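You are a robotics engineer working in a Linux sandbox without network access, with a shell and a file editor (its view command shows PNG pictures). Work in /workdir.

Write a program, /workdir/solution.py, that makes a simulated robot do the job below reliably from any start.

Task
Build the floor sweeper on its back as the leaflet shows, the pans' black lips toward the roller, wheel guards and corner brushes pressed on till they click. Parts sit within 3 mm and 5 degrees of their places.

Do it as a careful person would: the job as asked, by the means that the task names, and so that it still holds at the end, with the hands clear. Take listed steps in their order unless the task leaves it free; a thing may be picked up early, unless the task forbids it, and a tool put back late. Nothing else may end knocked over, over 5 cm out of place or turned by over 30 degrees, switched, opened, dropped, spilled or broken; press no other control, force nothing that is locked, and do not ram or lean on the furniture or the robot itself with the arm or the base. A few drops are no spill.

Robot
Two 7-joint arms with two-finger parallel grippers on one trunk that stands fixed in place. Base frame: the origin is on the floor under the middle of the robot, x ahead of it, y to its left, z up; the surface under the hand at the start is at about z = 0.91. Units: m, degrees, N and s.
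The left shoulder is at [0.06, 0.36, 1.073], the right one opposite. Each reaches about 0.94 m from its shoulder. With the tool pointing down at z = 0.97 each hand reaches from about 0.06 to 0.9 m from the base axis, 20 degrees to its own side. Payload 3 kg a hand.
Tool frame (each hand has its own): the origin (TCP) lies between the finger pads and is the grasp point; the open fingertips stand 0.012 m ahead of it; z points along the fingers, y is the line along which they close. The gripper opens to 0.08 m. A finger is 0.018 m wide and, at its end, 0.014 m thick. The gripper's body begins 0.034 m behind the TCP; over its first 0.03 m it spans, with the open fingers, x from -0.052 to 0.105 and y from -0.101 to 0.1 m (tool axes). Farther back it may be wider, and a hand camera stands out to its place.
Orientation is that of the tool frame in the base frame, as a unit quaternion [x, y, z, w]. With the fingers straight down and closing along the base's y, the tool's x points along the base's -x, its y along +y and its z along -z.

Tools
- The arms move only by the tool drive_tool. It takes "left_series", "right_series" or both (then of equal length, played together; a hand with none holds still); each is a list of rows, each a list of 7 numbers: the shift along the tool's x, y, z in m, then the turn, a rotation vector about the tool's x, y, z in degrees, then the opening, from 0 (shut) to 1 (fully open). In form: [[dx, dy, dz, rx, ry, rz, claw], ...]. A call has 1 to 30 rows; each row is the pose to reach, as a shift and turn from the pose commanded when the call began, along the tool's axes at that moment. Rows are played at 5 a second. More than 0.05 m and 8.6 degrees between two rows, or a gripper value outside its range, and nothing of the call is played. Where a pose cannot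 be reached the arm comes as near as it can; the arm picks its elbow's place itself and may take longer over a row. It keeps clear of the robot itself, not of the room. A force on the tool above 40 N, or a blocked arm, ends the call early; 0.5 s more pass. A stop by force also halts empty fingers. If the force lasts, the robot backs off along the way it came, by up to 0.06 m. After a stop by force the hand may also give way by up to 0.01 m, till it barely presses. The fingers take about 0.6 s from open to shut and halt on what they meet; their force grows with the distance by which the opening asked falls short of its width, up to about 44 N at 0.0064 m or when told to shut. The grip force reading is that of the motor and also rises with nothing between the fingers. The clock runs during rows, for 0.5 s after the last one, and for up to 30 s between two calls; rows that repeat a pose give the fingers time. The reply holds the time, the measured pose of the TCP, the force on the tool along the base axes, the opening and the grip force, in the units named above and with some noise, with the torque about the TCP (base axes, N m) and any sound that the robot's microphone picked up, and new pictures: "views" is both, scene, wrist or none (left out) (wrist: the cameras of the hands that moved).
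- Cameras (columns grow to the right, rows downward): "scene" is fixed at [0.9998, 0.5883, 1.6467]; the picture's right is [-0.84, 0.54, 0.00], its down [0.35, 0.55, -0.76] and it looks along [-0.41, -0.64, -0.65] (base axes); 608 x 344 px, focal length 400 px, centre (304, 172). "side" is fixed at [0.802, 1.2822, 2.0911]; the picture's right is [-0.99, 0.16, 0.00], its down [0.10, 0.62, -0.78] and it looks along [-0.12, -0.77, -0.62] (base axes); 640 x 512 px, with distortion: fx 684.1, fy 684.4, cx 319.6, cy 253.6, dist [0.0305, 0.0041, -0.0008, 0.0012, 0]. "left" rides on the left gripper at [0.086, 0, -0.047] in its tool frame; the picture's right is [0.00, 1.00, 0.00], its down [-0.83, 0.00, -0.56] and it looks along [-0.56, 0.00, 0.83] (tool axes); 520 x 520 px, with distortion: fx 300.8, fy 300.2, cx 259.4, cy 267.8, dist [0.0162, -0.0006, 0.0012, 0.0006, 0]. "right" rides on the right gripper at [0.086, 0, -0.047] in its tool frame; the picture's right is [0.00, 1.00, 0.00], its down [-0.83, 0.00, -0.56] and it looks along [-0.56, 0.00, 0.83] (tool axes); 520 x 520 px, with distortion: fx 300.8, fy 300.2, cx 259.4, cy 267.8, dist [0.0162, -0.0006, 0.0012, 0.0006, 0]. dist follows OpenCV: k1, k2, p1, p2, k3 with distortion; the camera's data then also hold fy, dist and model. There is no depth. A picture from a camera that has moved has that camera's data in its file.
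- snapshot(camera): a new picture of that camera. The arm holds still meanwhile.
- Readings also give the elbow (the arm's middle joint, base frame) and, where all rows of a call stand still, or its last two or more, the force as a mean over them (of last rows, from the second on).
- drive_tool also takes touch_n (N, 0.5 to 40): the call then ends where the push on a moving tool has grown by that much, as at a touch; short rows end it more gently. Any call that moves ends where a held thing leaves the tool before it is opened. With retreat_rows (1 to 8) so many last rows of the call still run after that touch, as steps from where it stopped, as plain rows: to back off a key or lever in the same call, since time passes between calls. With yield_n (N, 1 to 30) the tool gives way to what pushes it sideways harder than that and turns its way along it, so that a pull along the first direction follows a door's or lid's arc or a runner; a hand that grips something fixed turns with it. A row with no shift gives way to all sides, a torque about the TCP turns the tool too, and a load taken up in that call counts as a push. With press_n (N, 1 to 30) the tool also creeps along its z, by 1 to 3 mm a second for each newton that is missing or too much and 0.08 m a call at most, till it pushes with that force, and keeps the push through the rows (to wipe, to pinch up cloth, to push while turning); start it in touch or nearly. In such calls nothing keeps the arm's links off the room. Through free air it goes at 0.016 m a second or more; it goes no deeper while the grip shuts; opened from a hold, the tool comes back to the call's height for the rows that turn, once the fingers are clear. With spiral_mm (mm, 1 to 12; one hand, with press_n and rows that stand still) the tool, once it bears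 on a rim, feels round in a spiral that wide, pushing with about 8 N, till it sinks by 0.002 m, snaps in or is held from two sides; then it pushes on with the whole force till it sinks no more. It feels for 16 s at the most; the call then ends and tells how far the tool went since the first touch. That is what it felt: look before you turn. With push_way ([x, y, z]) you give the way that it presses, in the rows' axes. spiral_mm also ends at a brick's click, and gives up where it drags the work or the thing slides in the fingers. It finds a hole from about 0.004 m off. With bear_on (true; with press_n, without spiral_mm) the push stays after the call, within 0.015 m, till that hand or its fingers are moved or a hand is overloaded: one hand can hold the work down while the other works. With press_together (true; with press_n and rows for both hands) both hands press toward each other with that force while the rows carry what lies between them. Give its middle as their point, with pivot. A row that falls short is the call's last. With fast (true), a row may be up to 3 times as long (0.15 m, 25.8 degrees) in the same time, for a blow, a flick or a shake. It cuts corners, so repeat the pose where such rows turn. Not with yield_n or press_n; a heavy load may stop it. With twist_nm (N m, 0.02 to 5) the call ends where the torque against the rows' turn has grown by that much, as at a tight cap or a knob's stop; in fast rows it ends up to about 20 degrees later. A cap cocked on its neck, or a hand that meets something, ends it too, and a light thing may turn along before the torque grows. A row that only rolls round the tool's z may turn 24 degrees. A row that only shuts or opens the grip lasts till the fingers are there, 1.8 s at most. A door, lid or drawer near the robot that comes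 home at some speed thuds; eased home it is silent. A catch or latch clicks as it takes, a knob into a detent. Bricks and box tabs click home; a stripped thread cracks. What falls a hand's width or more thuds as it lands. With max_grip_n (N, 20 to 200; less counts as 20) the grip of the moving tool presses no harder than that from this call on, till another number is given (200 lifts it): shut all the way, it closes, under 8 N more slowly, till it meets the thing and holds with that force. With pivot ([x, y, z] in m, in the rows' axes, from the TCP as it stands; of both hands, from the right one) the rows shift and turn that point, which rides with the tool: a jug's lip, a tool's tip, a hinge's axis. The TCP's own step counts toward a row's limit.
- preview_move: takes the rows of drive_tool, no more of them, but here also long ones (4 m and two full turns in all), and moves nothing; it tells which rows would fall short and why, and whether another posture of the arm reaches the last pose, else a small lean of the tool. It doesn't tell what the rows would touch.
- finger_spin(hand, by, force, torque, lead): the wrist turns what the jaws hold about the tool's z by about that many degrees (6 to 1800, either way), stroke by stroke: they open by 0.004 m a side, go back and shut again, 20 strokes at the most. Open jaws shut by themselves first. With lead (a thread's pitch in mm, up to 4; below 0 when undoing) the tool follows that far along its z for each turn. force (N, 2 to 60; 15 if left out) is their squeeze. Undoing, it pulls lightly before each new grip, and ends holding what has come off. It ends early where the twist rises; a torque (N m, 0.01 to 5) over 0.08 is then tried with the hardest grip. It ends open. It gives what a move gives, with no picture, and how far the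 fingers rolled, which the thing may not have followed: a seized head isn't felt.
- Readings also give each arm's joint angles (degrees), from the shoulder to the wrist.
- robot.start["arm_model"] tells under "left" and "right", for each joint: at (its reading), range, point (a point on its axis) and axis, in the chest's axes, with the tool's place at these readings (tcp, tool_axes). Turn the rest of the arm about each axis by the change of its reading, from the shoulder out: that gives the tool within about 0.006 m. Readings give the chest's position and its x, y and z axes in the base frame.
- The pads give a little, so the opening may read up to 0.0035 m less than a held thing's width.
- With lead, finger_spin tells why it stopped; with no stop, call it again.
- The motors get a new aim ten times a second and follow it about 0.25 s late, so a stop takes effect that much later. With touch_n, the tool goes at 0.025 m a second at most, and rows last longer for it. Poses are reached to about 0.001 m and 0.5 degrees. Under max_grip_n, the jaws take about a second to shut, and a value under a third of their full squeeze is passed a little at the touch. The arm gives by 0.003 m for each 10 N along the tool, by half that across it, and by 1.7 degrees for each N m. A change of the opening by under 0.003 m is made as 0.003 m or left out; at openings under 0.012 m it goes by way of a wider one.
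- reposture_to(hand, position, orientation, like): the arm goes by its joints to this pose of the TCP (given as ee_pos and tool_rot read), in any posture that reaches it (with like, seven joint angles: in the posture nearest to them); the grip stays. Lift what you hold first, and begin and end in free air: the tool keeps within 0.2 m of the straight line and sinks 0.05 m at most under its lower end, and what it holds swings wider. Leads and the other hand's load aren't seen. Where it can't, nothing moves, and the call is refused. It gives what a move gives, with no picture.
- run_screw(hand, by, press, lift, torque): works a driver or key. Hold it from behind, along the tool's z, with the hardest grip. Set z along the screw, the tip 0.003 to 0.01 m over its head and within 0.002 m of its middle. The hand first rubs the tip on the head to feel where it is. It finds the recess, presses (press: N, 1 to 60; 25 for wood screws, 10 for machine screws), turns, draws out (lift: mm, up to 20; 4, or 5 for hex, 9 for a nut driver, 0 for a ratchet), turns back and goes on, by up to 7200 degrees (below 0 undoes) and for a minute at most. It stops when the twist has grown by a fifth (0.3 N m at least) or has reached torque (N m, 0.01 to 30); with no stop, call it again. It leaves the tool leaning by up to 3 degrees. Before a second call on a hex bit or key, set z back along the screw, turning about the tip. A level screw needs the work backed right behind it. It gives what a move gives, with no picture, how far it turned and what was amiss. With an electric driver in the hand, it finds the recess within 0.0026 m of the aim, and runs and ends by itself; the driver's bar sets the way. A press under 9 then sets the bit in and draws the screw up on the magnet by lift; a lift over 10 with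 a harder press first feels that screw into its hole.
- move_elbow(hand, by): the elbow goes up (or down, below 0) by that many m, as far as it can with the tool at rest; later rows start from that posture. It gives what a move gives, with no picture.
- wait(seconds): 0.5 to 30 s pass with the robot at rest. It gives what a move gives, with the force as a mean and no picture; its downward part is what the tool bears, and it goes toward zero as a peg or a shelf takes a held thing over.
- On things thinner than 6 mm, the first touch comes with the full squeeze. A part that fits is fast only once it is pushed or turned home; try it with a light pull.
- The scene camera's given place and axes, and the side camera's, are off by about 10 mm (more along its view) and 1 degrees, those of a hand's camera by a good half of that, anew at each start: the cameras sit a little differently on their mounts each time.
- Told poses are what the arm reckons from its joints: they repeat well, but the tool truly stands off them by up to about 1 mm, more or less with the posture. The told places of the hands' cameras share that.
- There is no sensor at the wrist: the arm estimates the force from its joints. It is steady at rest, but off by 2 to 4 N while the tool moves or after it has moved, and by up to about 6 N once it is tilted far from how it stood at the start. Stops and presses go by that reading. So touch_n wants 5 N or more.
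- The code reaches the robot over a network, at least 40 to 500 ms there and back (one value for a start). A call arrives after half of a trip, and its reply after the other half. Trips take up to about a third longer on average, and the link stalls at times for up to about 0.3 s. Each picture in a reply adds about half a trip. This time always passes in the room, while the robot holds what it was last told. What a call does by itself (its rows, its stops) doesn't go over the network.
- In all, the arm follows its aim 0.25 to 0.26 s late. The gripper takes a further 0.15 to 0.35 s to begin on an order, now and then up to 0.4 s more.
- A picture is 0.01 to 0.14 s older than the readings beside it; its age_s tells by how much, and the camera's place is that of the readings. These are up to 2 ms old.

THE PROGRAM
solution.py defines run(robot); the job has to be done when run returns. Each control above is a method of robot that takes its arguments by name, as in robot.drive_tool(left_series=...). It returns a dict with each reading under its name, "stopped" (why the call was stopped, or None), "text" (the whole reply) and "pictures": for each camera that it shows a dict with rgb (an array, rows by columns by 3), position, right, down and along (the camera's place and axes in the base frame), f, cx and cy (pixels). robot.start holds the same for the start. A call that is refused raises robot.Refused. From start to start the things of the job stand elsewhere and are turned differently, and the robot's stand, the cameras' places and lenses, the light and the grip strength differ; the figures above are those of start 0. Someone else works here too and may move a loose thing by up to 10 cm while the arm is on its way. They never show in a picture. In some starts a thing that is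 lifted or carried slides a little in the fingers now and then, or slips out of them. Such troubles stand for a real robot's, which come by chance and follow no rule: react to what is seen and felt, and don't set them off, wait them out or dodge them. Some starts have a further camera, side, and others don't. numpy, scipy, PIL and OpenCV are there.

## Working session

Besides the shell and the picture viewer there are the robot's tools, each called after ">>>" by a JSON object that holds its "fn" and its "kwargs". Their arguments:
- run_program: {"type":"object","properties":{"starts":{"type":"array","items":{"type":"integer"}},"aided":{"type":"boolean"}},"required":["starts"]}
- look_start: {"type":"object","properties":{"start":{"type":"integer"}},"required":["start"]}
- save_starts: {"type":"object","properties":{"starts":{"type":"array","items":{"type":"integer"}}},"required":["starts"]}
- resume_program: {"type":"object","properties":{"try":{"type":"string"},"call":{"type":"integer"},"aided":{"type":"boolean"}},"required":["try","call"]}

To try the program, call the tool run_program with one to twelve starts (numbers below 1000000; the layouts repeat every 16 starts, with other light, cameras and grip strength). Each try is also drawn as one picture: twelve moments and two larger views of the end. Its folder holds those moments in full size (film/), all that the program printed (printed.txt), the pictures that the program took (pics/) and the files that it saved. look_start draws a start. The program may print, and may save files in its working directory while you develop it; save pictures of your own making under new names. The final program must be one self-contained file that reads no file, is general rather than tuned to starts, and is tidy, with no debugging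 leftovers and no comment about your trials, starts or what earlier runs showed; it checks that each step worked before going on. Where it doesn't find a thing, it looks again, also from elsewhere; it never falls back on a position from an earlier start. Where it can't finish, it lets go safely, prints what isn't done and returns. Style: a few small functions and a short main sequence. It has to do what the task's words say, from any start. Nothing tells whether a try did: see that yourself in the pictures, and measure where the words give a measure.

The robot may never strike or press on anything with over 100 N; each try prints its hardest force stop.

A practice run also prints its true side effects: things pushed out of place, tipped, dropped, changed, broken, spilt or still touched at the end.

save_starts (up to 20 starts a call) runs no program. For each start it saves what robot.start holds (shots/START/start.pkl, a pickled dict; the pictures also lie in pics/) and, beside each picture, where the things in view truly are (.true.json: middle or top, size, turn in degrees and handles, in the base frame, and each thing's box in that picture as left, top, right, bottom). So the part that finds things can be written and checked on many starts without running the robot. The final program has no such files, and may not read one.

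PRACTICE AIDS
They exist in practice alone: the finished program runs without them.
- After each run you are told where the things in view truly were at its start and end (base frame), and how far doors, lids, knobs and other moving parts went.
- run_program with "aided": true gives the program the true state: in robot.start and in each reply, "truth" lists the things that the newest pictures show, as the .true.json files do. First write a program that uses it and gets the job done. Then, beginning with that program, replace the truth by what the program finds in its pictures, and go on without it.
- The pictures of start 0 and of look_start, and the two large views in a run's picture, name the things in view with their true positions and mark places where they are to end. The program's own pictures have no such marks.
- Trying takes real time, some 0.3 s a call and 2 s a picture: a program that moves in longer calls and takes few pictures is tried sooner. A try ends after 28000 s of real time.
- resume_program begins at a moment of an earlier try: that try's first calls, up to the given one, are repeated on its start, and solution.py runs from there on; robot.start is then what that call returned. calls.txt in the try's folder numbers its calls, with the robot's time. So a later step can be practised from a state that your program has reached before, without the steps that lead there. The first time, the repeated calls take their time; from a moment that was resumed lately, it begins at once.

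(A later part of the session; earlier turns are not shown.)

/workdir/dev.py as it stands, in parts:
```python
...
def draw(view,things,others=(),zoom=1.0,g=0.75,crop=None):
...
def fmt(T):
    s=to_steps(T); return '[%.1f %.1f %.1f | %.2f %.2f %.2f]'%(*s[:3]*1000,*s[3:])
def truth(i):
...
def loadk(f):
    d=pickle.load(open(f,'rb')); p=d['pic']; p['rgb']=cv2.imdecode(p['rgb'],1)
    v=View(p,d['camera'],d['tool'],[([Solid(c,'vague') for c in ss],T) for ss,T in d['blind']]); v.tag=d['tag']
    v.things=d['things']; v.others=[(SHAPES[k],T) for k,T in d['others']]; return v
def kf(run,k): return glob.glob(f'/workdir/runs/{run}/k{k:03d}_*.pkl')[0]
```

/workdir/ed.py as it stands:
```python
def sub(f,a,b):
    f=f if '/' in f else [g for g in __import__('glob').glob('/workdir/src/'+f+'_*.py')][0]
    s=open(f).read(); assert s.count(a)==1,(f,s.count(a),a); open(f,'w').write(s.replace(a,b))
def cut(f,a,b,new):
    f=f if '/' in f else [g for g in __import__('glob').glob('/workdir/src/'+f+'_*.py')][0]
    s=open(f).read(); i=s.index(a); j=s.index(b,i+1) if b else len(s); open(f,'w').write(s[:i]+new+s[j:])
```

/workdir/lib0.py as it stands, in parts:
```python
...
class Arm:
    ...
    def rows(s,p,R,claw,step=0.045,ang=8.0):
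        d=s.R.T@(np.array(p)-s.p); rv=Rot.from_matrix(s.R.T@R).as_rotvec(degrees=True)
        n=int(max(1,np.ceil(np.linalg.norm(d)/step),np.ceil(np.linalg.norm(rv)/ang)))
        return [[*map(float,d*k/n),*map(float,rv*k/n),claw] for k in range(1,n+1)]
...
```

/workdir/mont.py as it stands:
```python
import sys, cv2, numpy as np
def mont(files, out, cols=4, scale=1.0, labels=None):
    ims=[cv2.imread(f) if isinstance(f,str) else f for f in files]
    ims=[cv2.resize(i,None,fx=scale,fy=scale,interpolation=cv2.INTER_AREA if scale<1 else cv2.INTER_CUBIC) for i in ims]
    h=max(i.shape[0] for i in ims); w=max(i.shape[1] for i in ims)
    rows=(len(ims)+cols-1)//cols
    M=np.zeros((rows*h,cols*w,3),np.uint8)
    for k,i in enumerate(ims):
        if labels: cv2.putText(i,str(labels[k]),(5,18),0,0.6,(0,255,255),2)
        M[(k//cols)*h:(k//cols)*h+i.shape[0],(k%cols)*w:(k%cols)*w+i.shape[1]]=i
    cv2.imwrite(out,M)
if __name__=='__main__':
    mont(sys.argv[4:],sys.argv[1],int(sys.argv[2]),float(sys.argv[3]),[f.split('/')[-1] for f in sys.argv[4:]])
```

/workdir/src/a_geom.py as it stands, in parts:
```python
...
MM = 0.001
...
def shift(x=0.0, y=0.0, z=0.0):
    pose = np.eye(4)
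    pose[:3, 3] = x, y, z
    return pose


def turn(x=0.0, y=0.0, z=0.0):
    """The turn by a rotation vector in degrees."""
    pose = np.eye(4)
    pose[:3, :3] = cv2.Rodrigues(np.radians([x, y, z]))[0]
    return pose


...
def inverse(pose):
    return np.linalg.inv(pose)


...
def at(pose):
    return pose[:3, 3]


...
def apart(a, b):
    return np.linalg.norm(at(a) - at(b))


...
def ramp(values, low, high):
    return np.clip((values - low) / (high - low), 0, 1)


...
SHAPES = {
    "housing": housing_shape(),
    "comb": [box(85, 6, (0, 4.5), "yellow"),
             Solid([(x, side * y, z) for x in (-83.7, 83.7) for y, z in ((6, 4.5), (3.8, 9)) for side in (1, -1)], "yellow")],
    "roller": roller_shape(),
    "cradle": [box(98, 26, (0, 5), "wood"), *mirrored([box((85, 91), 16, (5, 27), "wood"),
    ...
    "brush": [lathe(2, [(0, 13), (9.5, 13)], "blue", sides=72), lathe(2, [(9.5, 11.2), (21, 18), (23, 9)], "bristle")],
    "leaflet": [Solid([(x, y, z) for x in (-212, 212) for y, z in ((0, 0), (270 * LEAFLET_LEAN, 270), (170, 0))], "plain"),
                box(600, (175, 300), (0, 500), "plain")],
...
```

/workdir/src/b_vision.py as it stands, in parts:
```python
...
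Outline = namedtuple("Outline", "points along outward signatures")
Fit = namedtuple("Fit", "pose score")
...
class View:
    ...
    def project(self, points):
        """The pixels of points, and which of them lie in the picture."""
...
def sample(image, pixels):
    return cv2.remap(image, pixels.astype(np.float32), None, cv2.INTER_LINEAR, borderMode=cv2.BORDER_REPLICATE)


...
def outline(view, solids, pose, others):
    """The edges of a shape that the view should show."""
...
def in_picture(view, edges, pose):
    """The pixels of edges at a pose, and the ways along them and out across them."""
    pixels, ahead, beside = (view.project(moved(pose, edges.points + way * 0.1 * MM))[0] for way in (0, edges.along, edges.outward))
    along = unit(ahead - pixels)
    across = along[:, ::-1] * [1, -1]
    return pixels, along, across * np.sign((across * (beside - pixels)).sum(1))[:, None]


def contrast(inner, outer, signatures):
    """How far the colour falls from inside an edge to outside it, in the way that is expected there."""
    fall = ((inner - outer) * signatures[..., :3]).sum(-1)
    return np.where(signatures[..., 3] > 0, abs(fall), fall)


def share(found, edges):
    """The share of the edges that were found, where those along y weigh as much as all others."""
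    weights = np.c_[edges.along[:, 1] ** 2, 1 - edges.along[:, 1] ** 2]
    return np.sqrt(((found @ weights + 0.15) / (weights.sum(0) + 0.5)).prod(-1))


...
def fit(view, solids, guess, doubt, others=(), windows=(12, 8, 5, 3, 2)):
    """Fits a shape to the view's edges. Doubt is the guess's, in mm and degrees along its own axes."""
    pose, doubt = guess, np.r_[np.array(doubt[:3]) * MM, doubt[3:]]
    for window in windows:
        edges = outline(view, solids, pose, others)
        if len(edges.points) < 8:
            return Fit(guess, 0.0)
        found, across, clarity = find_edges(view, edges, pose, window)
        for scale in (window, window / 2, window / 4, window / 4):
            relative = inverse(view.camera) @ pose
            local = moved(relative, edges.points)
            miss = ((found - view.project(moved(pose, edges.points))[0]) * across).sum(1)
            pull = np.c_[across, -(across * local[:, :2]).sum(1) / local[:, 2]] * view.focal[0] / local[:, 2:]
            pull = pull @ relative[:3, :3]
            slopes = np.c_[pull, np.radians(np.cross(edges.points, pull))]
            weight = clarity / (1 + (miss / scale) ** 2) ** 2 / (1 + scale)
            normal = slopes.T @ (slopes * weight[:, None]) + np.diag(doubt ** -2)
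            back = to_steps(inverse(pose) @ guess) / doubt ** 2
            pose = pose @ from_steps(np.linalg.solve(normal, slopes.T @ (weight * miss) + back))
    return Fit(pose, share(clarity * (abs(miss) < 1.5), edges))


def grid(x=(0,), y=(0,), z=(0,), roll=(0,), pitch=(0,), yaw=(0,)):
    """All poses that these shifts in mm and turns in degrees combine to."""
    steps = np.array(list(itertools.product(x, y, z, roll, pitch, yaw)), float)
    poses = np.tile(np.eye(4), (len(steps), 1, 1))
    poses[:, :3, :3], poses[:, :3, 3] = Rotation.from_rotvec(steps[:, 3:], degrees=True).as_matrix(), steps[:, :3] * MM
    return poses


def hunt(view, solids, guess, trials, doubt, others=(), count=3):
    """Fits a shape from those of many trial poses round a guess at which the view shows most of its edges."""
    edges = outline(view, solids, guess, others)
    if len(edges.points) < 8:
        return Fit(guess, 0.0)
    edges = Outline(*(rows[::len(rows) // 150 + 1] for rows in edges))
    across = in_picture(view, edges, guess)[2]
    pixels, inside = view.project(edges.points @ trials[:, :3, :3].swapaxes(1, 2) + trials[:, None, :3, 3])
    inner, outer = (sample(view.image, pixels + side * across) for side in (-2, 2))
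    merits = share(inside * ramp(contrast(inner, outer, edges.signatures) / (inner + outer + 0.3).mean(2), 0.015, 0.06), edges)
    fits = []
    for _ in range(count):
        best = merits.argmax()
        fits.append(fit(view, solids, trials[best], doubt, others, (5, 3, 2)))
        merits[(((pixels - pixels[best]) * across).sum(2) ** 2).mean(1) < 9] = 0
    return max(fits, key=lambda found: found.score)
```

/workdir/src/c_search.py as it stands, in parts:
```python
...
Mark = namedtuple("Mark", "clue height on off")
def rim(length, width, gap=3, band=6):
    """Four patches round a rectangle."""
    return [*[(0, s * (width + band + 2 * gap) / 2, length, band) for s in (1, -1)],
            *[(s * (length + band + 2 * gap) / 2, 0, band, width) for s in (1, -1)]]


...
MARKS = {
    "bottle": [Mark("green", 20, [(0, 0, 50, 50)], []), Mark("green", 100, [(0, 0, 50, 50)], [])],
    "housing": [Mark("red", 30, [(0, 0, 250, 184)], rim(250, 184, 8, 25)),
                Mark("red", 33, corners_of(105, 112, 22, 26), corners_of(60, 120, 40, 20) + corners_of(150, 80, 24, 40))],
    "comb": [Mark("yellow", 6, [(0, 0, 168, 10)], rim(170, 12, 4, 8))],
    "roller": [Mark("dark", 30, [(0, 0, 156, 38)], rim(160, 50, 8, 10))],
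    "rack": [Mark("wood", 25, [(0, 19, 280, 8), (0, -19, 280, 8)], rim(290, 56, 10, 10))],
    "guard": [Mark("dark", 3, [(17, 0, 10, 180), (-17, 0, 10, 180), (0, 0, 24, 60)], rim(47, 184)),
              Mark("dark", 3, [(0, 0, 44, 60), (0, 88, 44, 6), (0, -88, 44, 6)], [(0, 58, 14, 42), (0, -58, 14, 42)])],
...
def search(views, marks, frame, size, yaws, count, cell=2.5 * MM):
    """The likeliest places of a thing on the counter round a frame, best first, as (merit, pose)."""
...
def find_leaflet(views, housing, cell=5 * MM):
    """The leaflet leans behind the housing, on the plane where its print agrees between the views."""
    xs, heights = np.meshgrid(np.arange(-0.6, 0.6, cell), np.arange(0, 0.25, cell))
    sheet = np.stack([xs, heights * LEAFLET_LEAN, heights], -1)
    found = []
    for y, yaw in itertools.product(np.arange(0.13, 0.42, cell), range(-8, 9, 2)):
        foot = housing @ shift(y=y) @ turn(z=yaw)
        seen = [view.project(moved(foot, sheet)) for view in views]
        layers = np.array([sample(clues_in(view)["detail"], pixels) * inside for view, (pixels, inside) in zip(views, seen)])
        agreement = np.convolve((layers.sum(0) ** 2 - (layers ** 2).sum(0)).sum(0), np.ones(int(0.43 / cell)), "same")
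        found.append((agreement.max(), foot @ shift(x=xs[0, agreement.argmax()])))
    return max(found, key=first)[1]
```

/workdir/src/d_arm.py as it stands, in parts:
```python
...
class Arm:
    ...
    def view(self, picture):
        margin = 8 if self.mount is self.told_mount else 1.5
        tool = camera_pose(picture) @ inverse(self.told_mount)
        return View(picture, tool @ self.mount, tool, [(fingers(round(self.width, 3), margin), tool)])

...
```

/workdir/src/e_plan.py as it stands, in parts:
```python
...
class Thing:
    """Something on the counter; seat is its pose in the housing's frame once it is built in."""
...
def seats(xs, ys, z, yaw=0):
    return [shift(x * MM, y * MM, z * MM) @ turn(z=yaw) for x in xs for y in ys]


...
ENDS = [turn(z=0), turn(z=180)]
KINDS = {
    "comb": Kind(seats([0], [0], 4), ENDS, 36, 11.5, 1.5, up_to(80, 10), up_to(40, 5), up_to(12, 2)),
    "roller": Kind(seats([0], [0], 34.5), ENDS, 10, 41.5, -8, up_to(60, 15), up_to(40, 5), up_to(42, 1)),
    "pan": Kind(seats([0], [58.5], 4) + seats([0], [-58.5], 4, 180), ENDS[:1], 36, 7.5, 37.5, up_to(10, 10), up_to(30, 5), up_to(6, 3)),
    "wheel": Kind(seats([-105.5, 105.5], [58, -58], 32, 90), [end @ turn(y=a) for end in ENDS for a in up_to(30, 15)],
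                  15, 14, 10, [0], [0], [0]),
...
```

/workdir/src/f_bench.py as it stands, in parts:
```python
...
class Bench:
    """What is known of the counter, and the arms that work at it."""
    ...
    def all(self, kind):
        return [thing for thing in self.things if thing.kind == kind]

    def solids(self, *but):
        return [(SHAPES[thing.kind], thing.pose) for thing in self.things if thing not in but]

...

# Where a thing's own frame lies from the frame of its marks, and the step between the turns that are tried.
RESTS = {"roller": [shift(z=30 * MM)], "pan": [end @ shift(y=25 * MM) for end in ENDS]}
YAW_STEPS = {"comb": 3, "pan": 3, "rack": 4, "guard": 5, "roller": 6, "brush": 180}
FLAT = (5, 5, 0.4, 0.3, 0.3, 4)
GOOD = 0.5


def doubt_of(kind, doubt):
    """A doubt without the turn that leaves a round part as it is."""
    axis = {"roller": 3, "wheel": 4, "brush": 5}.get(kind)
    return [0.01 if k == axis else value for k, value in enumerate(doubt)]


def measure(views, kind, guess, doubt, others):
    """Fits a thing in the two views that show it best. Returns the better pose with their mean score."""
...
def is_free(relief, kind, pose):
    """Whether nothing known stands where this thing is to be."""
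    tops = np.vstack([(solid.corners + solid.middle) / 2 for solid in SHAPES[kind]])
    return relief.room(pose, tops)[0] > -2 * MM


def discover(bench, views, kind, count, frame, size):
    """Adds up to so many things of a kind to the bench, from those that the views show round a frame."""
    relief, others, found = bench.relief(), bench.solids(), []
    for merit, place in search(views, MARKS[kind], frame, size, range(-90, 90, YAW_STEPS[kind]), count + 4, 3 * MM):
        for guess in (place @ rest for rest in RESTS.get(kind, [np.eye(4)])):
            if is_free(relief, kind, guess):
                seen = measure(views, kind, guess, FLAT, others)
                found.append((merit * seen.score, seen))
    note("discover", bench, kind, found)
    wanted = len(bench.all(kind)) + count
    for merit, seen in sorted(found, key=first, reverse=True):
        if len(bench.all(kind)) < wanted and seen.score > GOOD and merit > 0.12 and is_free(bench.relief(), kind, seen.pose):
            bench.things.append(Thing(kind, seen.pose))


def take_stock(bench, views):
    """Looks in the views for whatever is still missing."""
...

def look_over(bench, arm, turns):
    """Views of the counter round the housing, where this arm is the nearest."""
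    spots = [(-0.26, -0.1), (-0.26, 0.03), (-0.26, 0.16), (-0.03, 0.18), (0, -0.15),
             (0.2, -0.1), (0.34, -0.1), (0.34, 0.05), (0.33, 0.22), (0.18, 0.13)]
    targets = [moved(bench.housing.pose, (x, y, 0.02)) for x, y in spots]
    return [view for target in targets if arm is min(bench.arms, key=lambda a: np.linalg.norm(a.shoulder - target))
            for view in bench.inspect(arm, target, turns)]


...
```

View /workdir/start0/pics/000_scene.png

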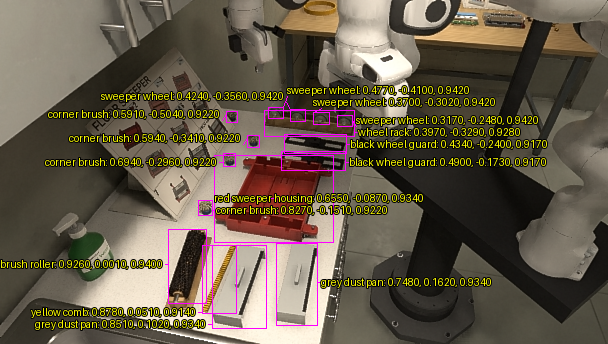

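View /workdir/start0/pics/000_side.png

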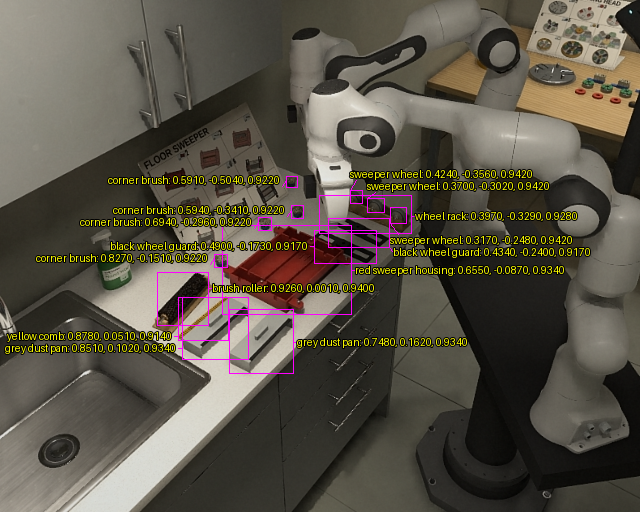

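```bash
cd /workdir && python3 - <<'E'
from ed import *
cut('b','def hunt(',None,'''def hunt(view, solids, guess, trials, doubt, others=(), count=3):
    """Fits a shape from a guess, and from those trial poses round it at which the view shows most of its edges."""
    fits, edges = [fit(view, solids, guess, doubt, others, (8, 5, 3, 2))], outline(view, solids, guess, others)
    if len(edges.points) < 8:
        return fits[0]
    edges = Outline(*(rows[::len(rows) // 150 + 1] for rows in edges))
    across = in_picture(view, edges, guess)[2]
    pixels, inside = view.project(edges.points @ trials[:, :3, :3].swapaxes(1, 2) + trials[:, None, :3, 3])
    inner, outer = (sample(view.image, pixels + side * across) for side in (-2.5, 2.5))
    merits = share(inside * ramp(contrast(inner, outer, edges.signatures) / (inner + outer + 0.3).mean(2), 0.015, 0.06), edges)
    for _ in range(count):
        best = merits.argmax()
        fits.append(fit(view, solids, trials[best], doubt, others, (6, 4, 3, 2)))
        merits[(((pixels - pixels[best]) * across).sum(2) ** 2).mean(1) < 16] = 0
    return max(fits, key=lambda found: found.score)
''')
E
cat > t9.py <<'E'
from dev import *
import sys,re,collections
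rng=np.random.default_rng(0)
G=grid(x=np.arange(-12,13,1.5),y=np.arange(-12,13,1.5),yaw=np.arange(-6,6.1,1.5))
R=collections.defaultdict(list)
for run in sys.argv[1:]:
    for l in open(f'runs/{run}/log.txt'):
        m=re.match(r'\s+k(\d+) (pick|place) (\w+) .*T\[(.*)\]',l)
        if not m or np.abs(np.array(m[4].split(),float)).max()>2: continue
        if m[2]=='place' and rng.random()<.6: continue
        v=loadk(kf(run,int(m[1]))); kind,P=v.things[0]; S=SHAPES[kind]; d=doubt_of(kind,FLAT); t0=time.time()
        out=[]
        for lo,hi in ((0,2),(3,10),(16,30),(30,60)):
            a=rng.uniform(0,7); r=rng.uniform(lo,hi)*MM; g=P@shift(r*np.cos(a),r*np.sin(a))@turn(z=rng.uniform(-1,1)*min(hi/2,5))
            f=hunt(v,S,g,g@G,d,v.others); out.append((f.score,apart(f.pose,P)*1000))
        R[kind].append(out); R['t'].append(time.time()-t0)
print(np.mean(R.pop('t'))/4)
for k,o in R.items():
    o=np.array(o); print(k,len(o))
    for j in range(4):
        ok=o[:,j,1]<2; print('   ',j,'ok',ok.sum(),np.sort(o[ok,j,0])[:4].round(2),'bad',[(round(s,2),int(e)) for s,e in sorted(o[~ok,j].tolist(),reverse=True)[:5]])
E
python3 t9.py 015_start3 015_start5 015_start6 015_start7 015_start8 015_start11
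```

```text
0.3959547011625199
comb 5
    0 ok 4 [0.85 0.86 0.9  0.93] bad [(0.97, 10)]
    1 ok 4 [0.85 0.86 0.9  0.93] bad [(0.97, 10)]
    2 ok 1 [0.93] bad [(0.9, 35), (0.4, 5), (0.18, 9), (0.18, 9)]
    3 ok 0 [] bad [(0.95, 51), (0.87, 20), (0.65, 29), (0.52, 61), (0.02, 49)]
housing 44
    0 ok 44 [0.54 0.55 0.56 0.57] bad []
    1 ok 41 [0.55 0.57 0.59 0.59] bad [(0.69, 6), (0.58, 3), (0.52, 5)]
    2 ok 11 [0.52 0.56 0.56 0.62] bad [(0.66, 35), (0.64, 35), (0.61, 2), (0.52, 34), (0.51, 7)]
    3 ok 0 [] bad [(0.56, 46), (0.49, 32), (0.47, 39), (0.43, 52), (0.39, 35)]
roller 5
    0 ok 5 [0.73 0.76 0.79 0.9 ] bad []
    1 ok 5 [0.72 0.79 0.82 0.9 ] bad []
    2 ok 1 [0.75] bad [(0.73, 21), (0.49, 37), (0.36, 22), (0.28, 31)]
    3 ok 0 [] bad [(0.47, 44), (0.43, 35), (0.37, 31), (0.2, 56), (0.17, 55)]
pan 15
    0 ok 13 [0.75 0.82 0.85 0.86] bad [(0.77, 2), (0.74, 2)]
    1 ok 13 [0.74 0.82 0.85 0.86] bad [(0.77, 2), (0.74, 2)]
    2 ok 2 [0.89 0.94] bad [(0.62, 6), (0.53, 7), (0.49, 14), (0.36, 23), (0.35, 23)]
    3 ok 0 [] bad [(0.34, 63), (0.32, 40), (0.3, 28), (0.26, 38), (0.25, 61)]
wheel 25
    0 ok 25 [0.63 0.68 0.69 0.72] bad []
    1 ok 25 [0.65 0.68 0.69 0.73] bad []
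    2 ok 2 [0.84 0.85] bad [(0.45, 19), (0.45, 2), (0.42, 15), (0.41, 2), (0.41, 2)]
    3 ok 0 [] bad [(0.37, 58), (0.35, 45), (0.34, 73), (0.31, 33), (0.3, 51)]
guard 16
    0 ok 16 [0.83 0.88 0.91 0.91] bad []
    1 ok 16 [0.83 0.88 0.91 0.91] bad []
    2 ok 2 [0.67 0.91] bad [(0.46, 4), (0.38, 7), (0.38, 8), (0.35, 8), (0.34, 14)]
    3 ok 0 [] bad [(0.52, 58), (0.49, 58), (0.48, 58), (0.32, 48), (0.28, 31)]
brush 16
    0 ok 16 [0.55 0.72 0.74 0.75] bad []
    1 ok 16 [0.53 0.68 0.74 0.74] bad []
    2 ok 3 [0.69 0.8  0.84] bad [(0.25, 4), (0.23, 7), (0.22, 24), (0.21, 12), (0.21, 8)]
    3 ok 0 [] bad [(0.28, 60), (0.15, 63), (0.14, 47), (0.14, 44), (0.14, 36)]
```

```bash
cd /workdir && cat > t10.py <<'E'
from dev import *
import sys,re,collections
rng=np.random.default_rng(0)
G=grid(x=np.arange(-12,13,1.5),y=np.arange(-12,13,1.5),yaw=np.arange(-6,6.1,1.5))
ims=[];L=[];H=[]
for run in sys.argv[1:]:
    for l in open(f'runs/{run}/log.txt'):
        m=re.match(r'\s+k(\d+) (pick|place) (\w+) .*T\[(.*)\]',l)
        if not m or np.abs(np.array(m[4].split(),float)).max()>2: continue
        if m[3] not in('comb','housing'): continue
        v=loadk(kf(run,int(m[1]))); kind,P=v.things[0]; S=SHAPES[kind]; d=doubt_of(kind,FLAT)
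        if kind=='comb':
            f=hunt(v,S,P,P@G,d,v.others)
            if apart(f.pose,P)>.002: ims+=[draw(v,[(S,f.pose)],v.others),draw(v,[(S,P)],v.others)]; L+=[f'{run} {m[1]} {f.score:.2f}','old']
        else: H.append((fit(v,S,P,d,v.others,(3,2)).score,run,m[1]))
H.sort(); print([round(h[0],2) for h in H])
for s,run,k in H[:4]:
    v=loadk(kf(run,int(k))); ims.append(draw(v,[(SHAPES['housing'],v.things[0][1])],v.others)); L.append(f'{run} {k} {s:.2f}')
mont(ims,'v/a.png',3,1,L)
E
python3 t10.py 015_start3 015_start5 015_start6 015_start7 015_start8 015_start11
```

```text
[np.float64(0.33), np.float64(0.38), np.float64(0.47), np.float64(0.53), np.float64(0.54), np.float64(0.55), np.float64(0.56), np.float64(0.56), np.float64(0.56), np.float64(0.57), np.float64(0.57), np.float64(0.58), np.float64(0.58), np.float64(0.6), np.float64(0.62), np.float64(0.62), np.float64(0.62), np.float64(0.62), np.float64(0.63), np.float64(0.63), np.float64(0.64), np.float64(0.64), np.float64(0.65), np.float64(0.65), np.float64(0.65), np.float64(0.65), np.float64(0.65), np.float64(0.65), np.float64(0.66), np.float64(0.67), np.float64(0.69), np.float64(0.69), np.float64(0.7), np.float64(0.71), np.float64(0.71), np.float64(0.72), np.float64(0.73), np.float64(0.73), np.float64(0.73), np.float64(0.77), np.float64(0.78), np.float64(0.79), np.float64(0.79), np.float64(0.8), np.float64(0.8), np.float64(0.81), np.float64(0.82), np.float64(0.83), np.float64(0.83), np.float64(0.83), np.float64(0.83), np.float64(0.84), np.float64(0.86), np.float64(0.86), np.float64(0.86), np.float64(0.86), np.float64(0.87), np.float64(0.87), np.float64(0.87), np.float64(0.88), np.float64(0.88), np.float64(0.88), np.float64(0.89), np.float64(0.89), np.float64(0.89), np.float64(0.89), np.float64(0.89), np.float64(0.89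), np.float64(0.89), np.float64(0.89), np.float64(0.9), np.float64(0.9), np.float64(0.91), np.float64(0.91), np.float64(0.91), np.float64(0.91), np.float64(0.91), np.float64(0.91), np.float64(0.91), np.float64(0.91), np.float64(0.91), np.float64(0.91), np.float64(0.92), np.float64(0.92), np.float64(0.92), np.float64(0.92), np.float64(0.92), np.float64(0.92), np.float64(0.93), np.float64(0.93), np.float64(0.93), np.float64(0.93), np.float64(0.93), np.float64(0.93), np.float64(0.93), np.float64(0.93), np.float64(0.93), np.float64(0.93), np.float64(0.94), np.float64(0.94), np.float64(0.95), np.float64(0.95), np.float64(0.96), np.float64(0.97)]
```

View /workdir/v/a.png

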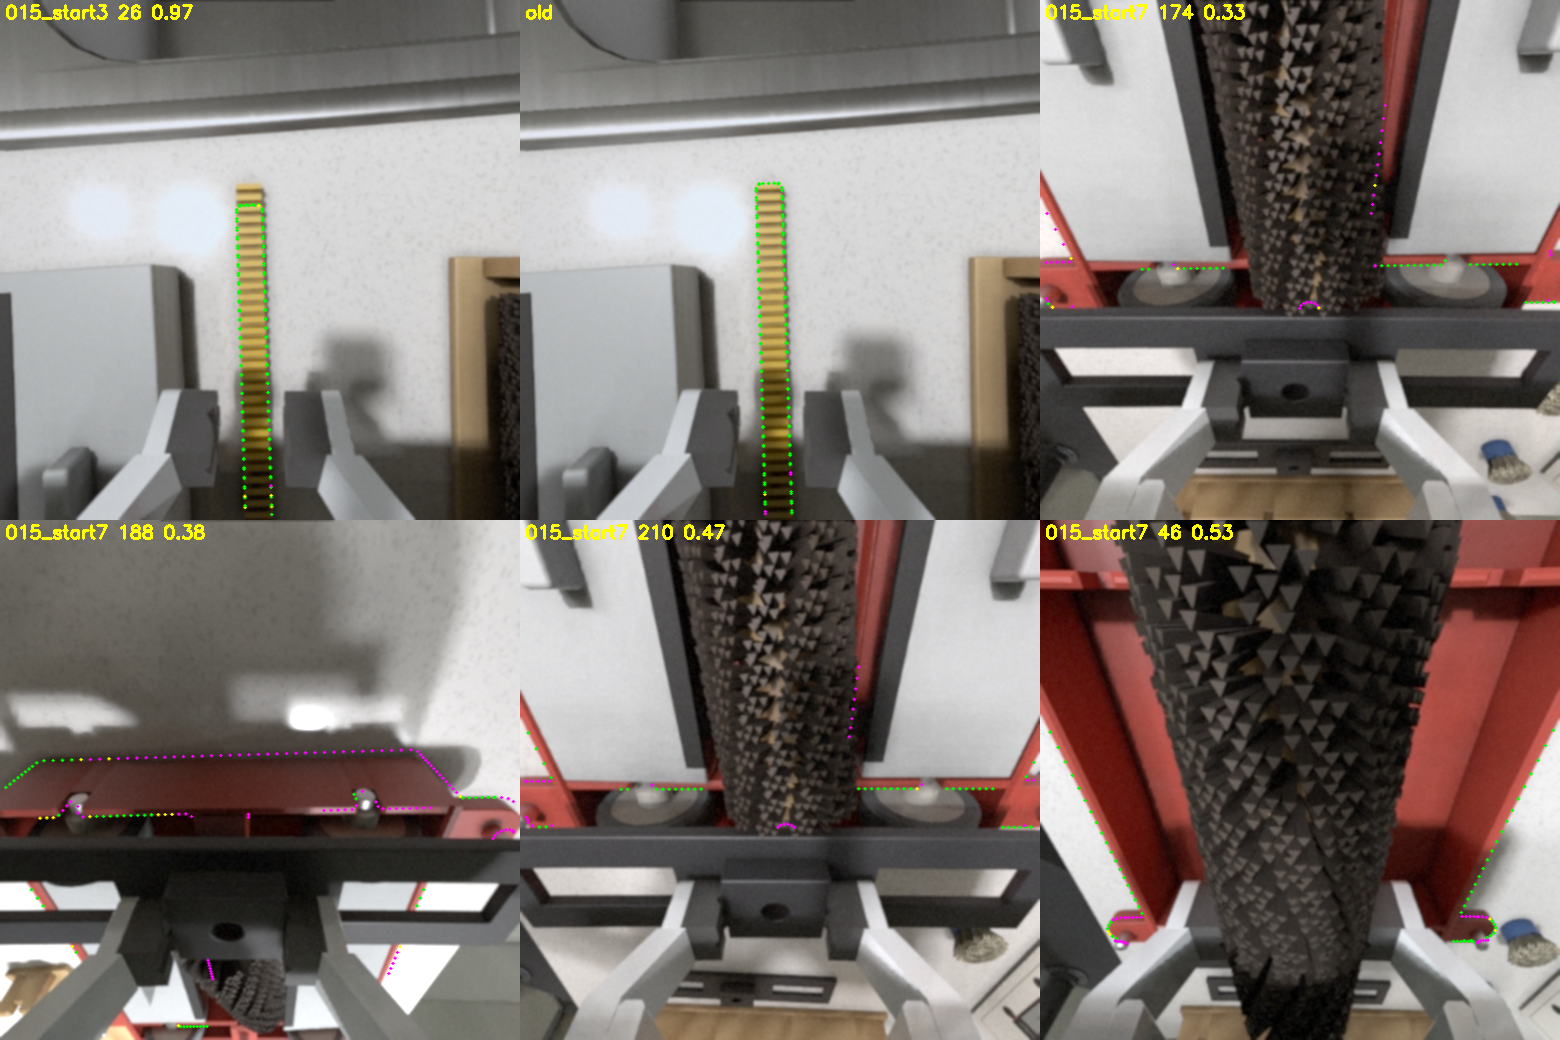

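```bash
cd /workdir && python3 - <<'E'
from ed import *
sub('b','''def share(found, edges):''','''def hue_ends(view, pixels, across, signatures):
    """Whether a material's hue ends at edges, so that they are no mere shading on it."""
    mix = signatures[:, :3] - signatures[:, :3].mean(1, keepdims=True)
    colours = (sum(sample(view.image, pixels + side * k * across) for k in (3, 5, 7)) for side in (-1, 1))
    inner, outer = ((colour * mix).sum(-1) / (colour.sum(-1) + 0.3) for colour in colours)
    return outer < np.maximum(0.6 * inner, 0.07)


def share(found, edges):''')
sub('b','''    return Fit(pose, share(clarity * (abs(miss) < 1.5), edges))''','''    return Fit(pose, share(clarity * (abs(miss) < 1.5) * hue_ends(view, found[None], across, edges.signatures)[0], edges))''')
sub('b','''    merits = share(inside * ramp(contrast(inner, outer, edges.signatures) / (inner + outer + 0.3).mean(2), 0.015, 0.06), edges)
''','''    clarity = ramp(contrast(inner, outer, edges.signatures) / (inner + outer + 0.3).mean(2), 0.015, 0.06)
    merits = share(inside * clarity * hue_ends(view, pixels, across, edges.signatures), edges)
''')
E
python3 t9.py 015_start3 015_start5 015_start6 015_start8 015_start11
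```

```text
0.41342563664211945
comb 4
    0 ok 4 [0.83 0.85 0.86 0.95] bad []
    1 ok 4 [0.83 0.85 0.86 0.95] bad []
    2 ok 0 [] bad [(0.38, 5), (0.28, 20), (0.13, 21), (0.1, 18)]
    3 ok 0 [] bad [(0.23, 34), (0.18, 51), (0.13, 29), (0.02, 49)]
housing 34
    0 ok 34 [0.51 0.53 0.57 0.57] bad []
    1 ok 33 [0.53 0.57 0.57 0.6 ] bad [(0.57, 3)]
    2 ok 12 [0.54 0.64 0.66 0.7 ] bad [(0.57, 10), (0.51, 34), (0.43, 33), (0.32, 16), (0.31, 4)]
    3 ok 0 [] bad [(0.42, 42), (0.37, 35), (0.36, 60), (0.35, 46), (0.28, 27)]
roller 5
    0 ok 5 [0.73 0.76 0.79 0.9 ] bad []
    1 ok 5 [0.72 0.79 0.82 0.9 ] bad []
    2 ok 0 [] bad [(0.73, 21), (0.56, 6), (0.47, 24), (0.36, 22), (0.28, 31)]
    3 ok 0 [] bad [(0.47, 44), (0.43, 35), (0.37, 31), (0.28, 42), (0.14, 46)]
pan 13
    0 ok 11 [0.75 0.82 0.85 0.87] bad [(0.77, 2), (0.74, 2)]
    1 ok 11 [0.74 0.82 0.85 0.87] bad [(0.77, 2), (0.74, 2)]
    2 ok 3 [0.87 0.89 0.94] bad [(0.58, 16), (0.53, 7), (0.4, 16), (0.35, 23), (0.31, 15)]
    3 ok 0 [] bad [(0.49, 63), (0.34, 63), (0.32, 40), (0.32, 50), (0.3, 28)]
wheel 21
    0 ok 21 [0.63 0.68 0.69 0.72] bad []
    1 ok 21 [0.65 0.68 0.69 0.74] bad []
    2 ok 2 [0.84 0.87] bad [(0.51, 2), (0.45, 19), (0.4, 2), (0.4, 3), (0.4, 13)]
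    3 ok 0 [] bad [(0.38, 58), (0.35, 45), (0.34, 37), (0.31, 21), (0.3, 48)]
guard 11
    0 ok 11 [0.91 0.91 0.97 0.98] bad []
    1 ok 11 [0.91 0.91 0.97 0.98] bad []
    2 ok 0 [] bad [(0.46, 4), (0.42, 3), (0.38, 8), (0.35, 8), (0.34, 14)]
    3 ok 0 [] bad [(0.54, 65), (0.48, 58), (0.37, 33), (0.27, 51), (0.22, 64)]
brush 14
    0 ok 14 [0.55 0.72 0.73 0.74] bad []
    1 ok 14 [0.53 0.68 0.74 0.74] bad []
    2 ok 4 [0.69 0.73 0.8  0.8 ] bad [(0.26, 2), (0.25, 4), (0.22, 24), (0.21, 12), (0.21, 8)]
    3 ok 0 [] bad [(0.28, 60), (0.15, 19), (0.15, 63), (0.14, 25), (0.13, 44)]
```

```bash
cd /workdir && cat > t11.py <<'E'
# offline take_stock on saved survey views
from dev import *
import sys,re
def note(what,*a):
    if what=='discover' and V:
        b,kind,found=a; print('    ',kind,*["%.2f/%.2f(%d,%d)"%(m,f.score,*(at(inverse(b.housing.pose)@f.pose)[:2]*1000)) for m,f in sorted(found,key=first,reverse=True)[:7]])
import dev; dev.note=note
class R: pass
V='-v' in sys.argv
for run in [a for a in sys.argv[1:] if a!='-v']:
    s=int(run.split('start')[1]); fs=sorted(glob.glob(f'runs/{run}/k*.pkl')); n=next((i for i,f in enumerate(fs) if 'survey' not in f),len(fs))
    vs=[loadk(f) for f in fs[:n]]; r=R(); r.start=pickle.load(open(f'shots/{s%16}/start.pkl','rb')); b=Bench(r)
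    b.housing.pose=vs[0].things[0][1]; b.things+=[Thing(k,T) for k,T in vs[0].things[1:] if k in('leaflet','bottle')]
    t0=time.time(); take_stock(b,vs); tr=truth(s); out=[]
    for k in KINDS:
        for T in tr[k]:
            d=[np.linalg.norm((at(p.pose)-at(T))[:2])*1000 for p in b.all(k)]; out.append('%s%d'%(k[0],min(d,default=999)))
    print(run,'%.0fs'%(time.time()-t0),*out,flush=True)
E
python3 t11.py -v 015_start3 015_start5 015_start6 015_start7 015_start8 015_start11 014_start12 009_start1 2>&1 | cut -c1-170 | grep -v wheel
```

```text
     rack 0.57/0.74(334,40) 0.22/0.33(334,9) 0.18/0.28(334,70) 0.15/0.25(334,90) 0.14/0.23(334,-6)
     roller 0.40/0.59(-225,182) 0.36/0.63(-60,-315) 0.25/0.35(-80,-316) 0.19/0.33(-107,-316) 0.17/0.31(-258,182)
     guard 0.68/0.84(247,-11) 0.52/0.71(173,-21) 0.11/0.29(251,-36) 0.09/0.21(247,6) 0.09/0.22(466,-131)
     pan 0.56/0.77(-236,4) 0.54/0.64(-256,-84) 0.21/0.32(-224,-79) 0.19/0.22(-241,-132) 0.18/0.25(-235,-45) 0.16/0.23(-222,-129) 0.16/0.26(-260,-50)
     comb 0.60/0.89(-273,67) 0.22/0.40(-249,65) 0.13/0.30(-223,66) 0.08/0.13(-300,68) 0.06/0.13(-327,67)
     brush 0.38/0.76(-51,199) 0.32/0.64(157,180) 0.29/0.75(343,271) 0.23/0.57(240,126) 0.00/0.08(146,156)
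015_start3 25s c2 r0 p0 p0 w1 w0 w1 w1 g2 g0 b1 b0 b1 b1
     rack 0.48/0.65(350,69) 0.21/0.34(356,25) 0.17/0.27(345,100) 0.09/0.15(342,122) 0.03/0.05(353,46)
     roller 0.61/0.74(-258,119) 0.37/0.57(-241,121) 0.27/0.45(-282,117) 0.12/0.22(-314,121) 0.06/0.12(445,-37)
     guard 0.84/0.90(271,-26) 0.74/0.88(186,-12) 0.15/0.33(271,-57) 0.12/0.25(183,5) 0.11/0.24(191,-38) 0.09/0.20(271,-4)
     pan 0.75/0.99(-236,-113) 0.62/0.82(-260,37) 0.24/0.40(-280,34) 0.23/0.30(-231,-163) 0.21/0.28(-259,-12) 0.21/0.34(-224,42) 0.17/0.28(-274,-15)
     comb 0.66/0.94(-253,204) 0.21/0.37(-229,210) 0.14/0.28(-205,216) 0.12/0.26(-302,191) 0.11/0.19(-273,199)
     brush 0.37/0.82(174,183) 0.26/0.61(172,119) 0.26/0.63(249,120) 0.26/0.59(29,184) 0.01/0.09(22,165)
015_start5 23s c0 r1 p1 p2 w1 w1 w0 w1 g0 g1 b1 b0 b2 b1
     rack 0.60/0.76(339,24) 0.19/0.29(341,55) 0.18/0.28(335,-22) 0.04/0.05(337,5) 0.03/0.05(343,80)
     roller 0.54/0.75(-247,88) 0.23/0.39(-223,90) 0.07/0.11(-471,-141) 0.07/0.12(-429,-139) 0.06/0.12(-495,-142)
     guard 0.79/0.86(251,-99) 0.56/0.72(178,-22) 0.15/0.31(252,-126) 0.11/0.25(251,-71) 0.11/0.21(426,-190) 0.04/0.10(-511,-127)
     pan 0.74/0.96(-243,-169) 0.65/0.86(-270,-58) 0.31/0.41(-261,-108) 0.23/0.30(-238,-219) 0.16/0.24(381,-206) 0.15/0.21(415,-233) 0.11/0.15(429,-218)
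     comb 0.65/0.88(-237,24) 0.21/0.42(-187,21) 0.20/0.33(-216,23) 0.07/0.12(-265,26) 0.06/0.13(-286,27)
     brush 0.27/0.64(182,126) 0.26/0.73(47,-174) 0.26/0.61(249,78) 0.25/0.65(243,144)
015_start6 21s c1 r1 p0 p1 w1 w1 w1 w0 g1 g0 b3 b2 b2 b1
     rack 0.52/0.69(336,6) 0.20/0.30(337,37) 0.16/0.27(333,-41) 0.05/0.07(335,-13) 0.03/0.05(338,60)
     roller 0.40/0.57(-238,171) 0.15/0.30(-220,182) 0.13/0.28(-275,173) 0.08/0.17(-369,88)
     guard 0.69/0.79(190,-41) 0.65/0.78(264,-4) 0.12/0.28(191,-23) 0.11/0.23(264,13) 0.08/0.18(189,-67)
     pan 0.68/0.94(-243,-79) 0.57/0.80(-254,17) 0.22/0.31(-244,-130) 0.20/0.29(-257,-32) 0.19/0.30(-227,19) 0.13/0.21(-227,-30) 0.10/0.19(-282,-129)
     comb 0.74/0.97(-258,100) 0.17/0.26(-227,101) 0.16/0.32(-202,102) 0.09/0.14(-282,100) 0.06/0.13(-306,99)
     brush 0.31/0.67(22,180) 0.25/0.54(153,176) 0.23/0.73(379,212) 0.18/0.45(259,178) 0.00/0.08(247,156) 0.00/0.06(12,154)
015_start7 22s c1 r9 p0 p1 w0 w1 w1 w1 g0 g1 b1 b104 b2 b2
     rack 0.54/0.70(342,0) 0.19/0.27(343,30) 0.18/0.28(342,-30) 0.03/0.05(342,-47) 0.03/0.05(343,52)
     roller 0.57/0.71(-237,125) 0.32/0.50(-220,124) 0.23/0.38(-264,127) 0.15/0.26(-290,127)
     guard 0.83/0.91(250,-37) 0.71/0.81(180,0) 0.12/0.26(250,-63) 0.11/0.25(180,-25) 0.09/0.19(182,31) 0.08/0.19(250,-5)
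     pan 0.74/0.87(-244,-100) 0.63/0.86(-241,-18) 0.26/0.30(-241,-150) 0.26/0.35(-243,-68) 0.14/0.19(358,-197) 0.14/0.19(390,-230) 0.12/0.16(395,-162)
     comb 0.62/0.89(-279,52) 0.21/0.37(-257,48) 0.13/0.29(-233,42) 0.11/0.18(-301,56) 0.08/0.16(-326,61)
     brush 0.28/0.62(184,131) 0.26/0.74(181,-140) 0.17/0.53(370,245) 0.13/0.42(275,95) 0.02/0.24(200,-134)
015_start8 21s c2 r1 p0 p0 w0 w0 w0 w1 g0 g0 b2 b0 b0 b97
     rack 0.61/0.79(331,-17) 0.17/0.25(332,13) 0.14/0.23(328,-61) 0.05/0.08(329,-42) 0.03/0.04(334,38)
     roller 0.58/0.69(-234,140) 0.30/0.45(-216,138) 0.22/0.37(-261,142) 0.17/0.32(-283,143)
     guard 0.76/0.84(252,-34) 0.73/0.87(183,-2) 0.12/0.25(252,-59) 0.11/0.25(184,15) 0.11/0.25(253,0)
     pan 0.69/0.90(-281,-66) 0.57/0.81(-249,4) 0.24/0.32(-285,-117) 0.22/0.32(-252,-45) 0.16/0.27(431,-162) 0.11/0.18(399,-125) 0.11/0.17(-251,-69)
     comb 0.70/0.95(-250,71) 0.20/0.31(-225,73) 0.18/0.34(-200,75) 0.07/0.11(-275,69) 0.05/0.11(-301,66)
     brush 0.42/0.90(-19,179) 0.38/0.83(49,180) 0.26/0.61(243,165) 0.25/0.62(260,101)
015_start11 22s c1 r0 p1 p0 w1 w1 w1 w1 g1 g0 b1 b1 b2 b1
     rack 0.54/0.71(352,34) 0.18/0.29(355,-11) 0.17/0.26(354,3) 0.10/0.16(349,84) 0.03/0.05(351,54)
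     roller 0.57/0.73(-232,186) 0.20/0.33(-259,187) 0.16/0.28(-207,185) 0.04/0.06(387,-190)
     guard 0.71/0.87(255,-33) 0.59/0.82(171,-12) 0.12/0.28(253,-15) 0.08/0.20(258,-59) 0.07/0.17(172,-36)
     pan 0.70/0.89(-239,-122) 0.56/0.74(-250,-16) 0.28/0.37(-252,33) 0.24/0.43(-278,32) 0.23/0.36(-213,-119) 0.22/0.34(-226,-15) 0.22/0.27(-234,-172)
     comb 0.43/0.97(-271,43) 0.09/0.23(-246,44) 0.07/0.20(-296,41) 0.06/0.23(-196,48) 0.06/0.19(-221,46)
     brush 0.35/0.73(-16,191) 0.33/0.68(96,186) 0.26/0.56(185,140) 0.24/0.56(243,181) 0.01/0.13(168,115)
014_start12 20s c1 r1 p0 p1 w1 w1 w0 w1 g1 g1 b2 b1 b4 b1
     rack 0.56/0.72(342,34) 0.24/0.36(342,3) 0.20/0.29(342,64) 0.17/0.27(342,-12) 0.07/0.12(342,82)
     roller 0.26/0.51(-244,207) 0.17/0.33(-449,-29) 0.15/0.33(-378,28) 0.12/0.26(-374,112) 0.09/0.19(-376,88)
     guard 0.78/0.85(246,-31) 0.59/0.69(174,-14) 0.12/0.27(247,-62) 0.10/0.20(245,-3) 0.09/0.21(174,4) 0.08/0.18(399,-155)
     pan 0.70/0.93(-269,-91) 0.70/0.91(-261,-10) 0.31/0.40(-255,40) 0.26/0.34(-265,-141) 0.16/0.23(-235,-91) 0.14/0.20(-239,-141) 0.12/0.17(-292,-90)
     comb 0.68/0.86(-249,75) 0.13/0.24(-200,85) 0.13/0.19(-224,80) 0.10/0.16(-280,68) 0.07/0.15(-300,64)
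     brush 0.32/0.71(189,176) 0.29/0.68(17,172) 0.26/0.62(203,116) 0.22/0.61(270,125) 0.01/0.10(27,146)
009_start1 22s c1 r0 p1 p0 w1 w1 w1 w1 g2 g1 b2 b2 b1 b2
```

```bash
cd /workdir && python3 - <<'E'
from ed import *
sub('c','''    "guard": [Mark("dark", 3, [(17''','''    "cradle": [Mark("wood", 8, [(89, 0, 18, 50), (-89, 0, 18, 50), (0, 23, 160, 6), (0, -23, 160, 6)], rim(196, 52, 8, 10))],
    "guard": [Mark("dark", 3, [(17''')
cut('f','# Where a thing\'s own frame lies','def doubt_of','''# Where a thing's own frame lies from the frame of its marks, and the step between the turns that are tried.
RESTS = {"roller": [shift(z=21 * MM)], "pan": [end @ shift(y=25 * MM) for end in ENDS]}
YAW_STEPS = {"comb": 3, "pan": 3, "rack": 4, "cradle": 4, "guard": 5, "roller": 6, "brush": 180}
HOLDERS = {"rack": [("wheel", place) for place in seats((-114, -38, 38, 114), [0], 32)], "cradle": [("roller", shift(z=30 * MM))]}
FLAT = (5, 5, 0.4, 0.3, 0.3, 4)


''')
cut('f','def discover(','def look_over','''def missing(bench, kind):
    return (len(KINDS[kind].seats) if kind in KINDS else 1) - len(bench.all(kind))


def discover(bench, views, kind):
    """Adds the missing things of a kind to the bench, as far as the views show them lying on the counter."""
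    relief, found = bench.relief(), []
    for merit, place in search(views, MARKS[kind], bench.housing.pose @ shift(y=0.08), (0.55, 0.33),
                               range(-90, 90, YAW_STEPS[kind]), missing(bench, kind) + 4, 3 * MM):
        for guess in (place @ rest for rest in RESTS.get(kind, [np.eye(4)])):
            if is_free(relief, kind, guess):
                loads = [(SHAPES[part], guess @ where) for part, where in HOLDERS.get(kind, [])]
                seen = measure(views, kind, guess, FLAT, bench.solids() + loads)
                found.append((merit * seen.score, seen))
    note("discover", bench, kind, found)
    for merit, seen in sorted(found, key=first, reverse=True):
        sure = merit > 0.08 and seen.score > (0.35 if kind == "brush" else 0.5)
        if sure and missing(bench, kind) and is_free(bench.relief(), kind, seen.pose):
            bench.things.append(Thing(kind, seen.pose))


def unpack(bench, views, holder):
    """Adds the parts that lie in a holder to the bench."""
    for kind, place in HOLDERS[holder.kind]:
        guess = holder.pose @ place
        if missing(bench, kind) and all(apart(guess, part.pose) > 0.02 for part in bench.all(kind)):
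            seen = measure(views, kind, guess, (2, 2, 0.5, 1, 1, 2), bench.solids())
            note("discover", bench, kind, [(seen.score, seen)])
            if seen.score > 0.4:
                bench.things.append(Thing(kind, seen.pose))


def take_stock(bench, views):
    """Looks in the views for whatever is still missing."""
    for kind in (*HOLDERS, "guard", "pan", "comb", "brush", "roller"):
        if missing(bench, kind):
            discover(bench, views, kind)
        for holder in bench.all(kind) if kind in HOLDERS else []:
            unpack(bench, views, holder)


''')
sub('c','''np.ones(int(0.43 / cell)), "same")''','''columns, "same")''')
sub('c','''    found = []
    for y, yaw in''','''    columns, found = abs(np.subtract.outer(np.arange(-0.21, 0.2101, cell), (-0.136, 0, 0.136))).min(1) < 0.041, []
    for y, yaw in''')
sub('a','for x in (-212, 212)','for x in (-224, 224)')
E
python3 t11.py -v 015_start3 015_start5 015_start6 015_start7 015_start8 015_start11 014_start12 009_start1 013_start4 2>&1 | cut -c1-170 | grep -E "cradle|roller|start|wheel" | awk '/wheel/{printf "%s ",$2; next}{print}'
```

```text
0.79/0.79(334,153) 0.74/0.74(333,77) 0.75/0.75(333,1) 0.69/0.69(334,-74)      cradle 0.32/0.59(-223,182)
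     roller 0.57/0.57(-223,182)
015_start3 22s c2 r1 p0 p0 w1 w0 w1 w1 g2 g0 b1 b0 b1 b1
0.83/0.83(333,182) 0.71/0.71(344,106) 0.74/0.74(355,31) 0.73/0.73(366,-43)      cradle
     roller 0.37/0.44(-258,124) 0.26/0.40(-239,128) 0.19/0.32(-289,122) 0.16/0.29(-305,120) 0.05/0.09(444,-30)
015_start5 23s c0 r999 p1 p2 w1 w1 w0 w1 g0 g1 b1 b0 b2 b1
0.69/0.69(329,-89) 0.71/0.71(335,-13) 0.70/0.70(341,61) 0.81/0.81(348,137)      cradle
     roller 0.31/0.44(-246,88) 0.27/0.47(-231,90) 0.11/0.17(-470,-138) 0.09/0.15(-433,-136) 0.09/0.15(-496,-139)
015_start6 22s c1 r999 p0 p1 w1 w1 w1 w0 g1 g0 b3 b2 b1 b1
0.78/0.78(329,-108) 0.66/0.66(332,-31) 0.71/0.71(337,44) 0.74/0.74(342,120)      cradle 0.33/0.57(-238,180)
     roller 0.55/0.55(-237,179)
015_start7 21s c1 r1 p0 p1 w0 w1 w1 w1 g0 g1 b2 b1 b2 b2
0.77/0.77(344,113) 0.76/0.76(343,37) 0.70/0.70(342,-38) 0.71/0.71(340,-114)      cradle
     roller 0.43/0.54(-242,125) 0.25/0.39(-219,124) 0.21/0.36(-263,127) 0.14/0.24(-291,135)
015_start8 22s c1 r3 p82 p0 w0 w0 w0 w1 g0 g0 b2 b0 b0 b0
0.76/0.76(326,-130) 0.68/0.68(328,-55) 0.66/0.66(332,20) 0.75/0.75(336,96)      cradle
     roller 0.48/0.57(-234,140) 0.29/0.44(-216,137) 0.23/0.38(-262,142) 0.14/0.27(-290,150)
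015_start11 23s c1 r0 p1 p1 w1 w1 w1 w1 g0 g0 b1 b1 b2 b1
0.81/0.81(345,147) 0.87/0.87(350,71) 0.80/0.80(355,-4) 0.75/0.75(360,-80)      cradle
     roller 0.37/0.48(-235,187) 0.20/0.40(-189,185) 0.19/0.32(-258,188) 0.16/0.27(-209,186) 0.03/0.06(385,-191)
014_start12 22s c1 r999 p0 p1 w1 w1 w0 w1 g1 g1 b2 b1 b4 b1
0.76/0.76(343,147) 0.65/0.65(342,71) 0.72/0.72(342,-4) 0.68/0.68(341,-80)      cradle 0.29/0.56(-242,207)
     roller 0.58/0.58(-243,207)
009_start1 21s c1 r0 p1 p0 w1 w1 w1 w1 g2 g1 b2 b2 b1 b2
0.88/0.88(339,172) 0.78/0.78(339,96) 0.91/0.91(340,20) 0.81/0.81(340,-54)      cradle 0.28/0.50(-207,181)
     roller 0.43/0.55(-213,184) 0.28/0.44(-181,182) 0.24/0.45(-172,182) 0.19/0.31(-233,184) 0.06/0.10(401,-184)
013_start4 22s c1 r7 p0 p0 w1 w0 w1 w0 g0 g0 b1 b1 b1 b3
```

```bash
cd /workdir && cat > t12.py <<'E'
from dev import *
ims=[];L=[]
for run in ('015_start3','015_start5','015_start6','015_start7','015_start8','015_start11'):
    v=loadk(glob.glob(f'runs/{run}/k*_pick_roller.pkl')[0]); s=int(run.split('start')[1]); T=truth(s)['roller'][0]
    o=[x for x in v.others if x[0] is not SHAPES['cradle']]; R=SHAPES['roller']
    f=fit(v,SHAPES['cradle'],T,FLAT,o+[(R,T@shift(z=.03))])
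    ims.append(draw(v,[(SHAPES['cradle'],f.pose),(R,f.pose@shift(z=.03))],o)); L.append('%s %.2f %s'%(run[4:],f.score,fmt(inverse(T)@f.pose)[:16]))
mont(ims,'v/a.png',3,1,L)
E
python3 t12.py
```

```text
(no output)
```

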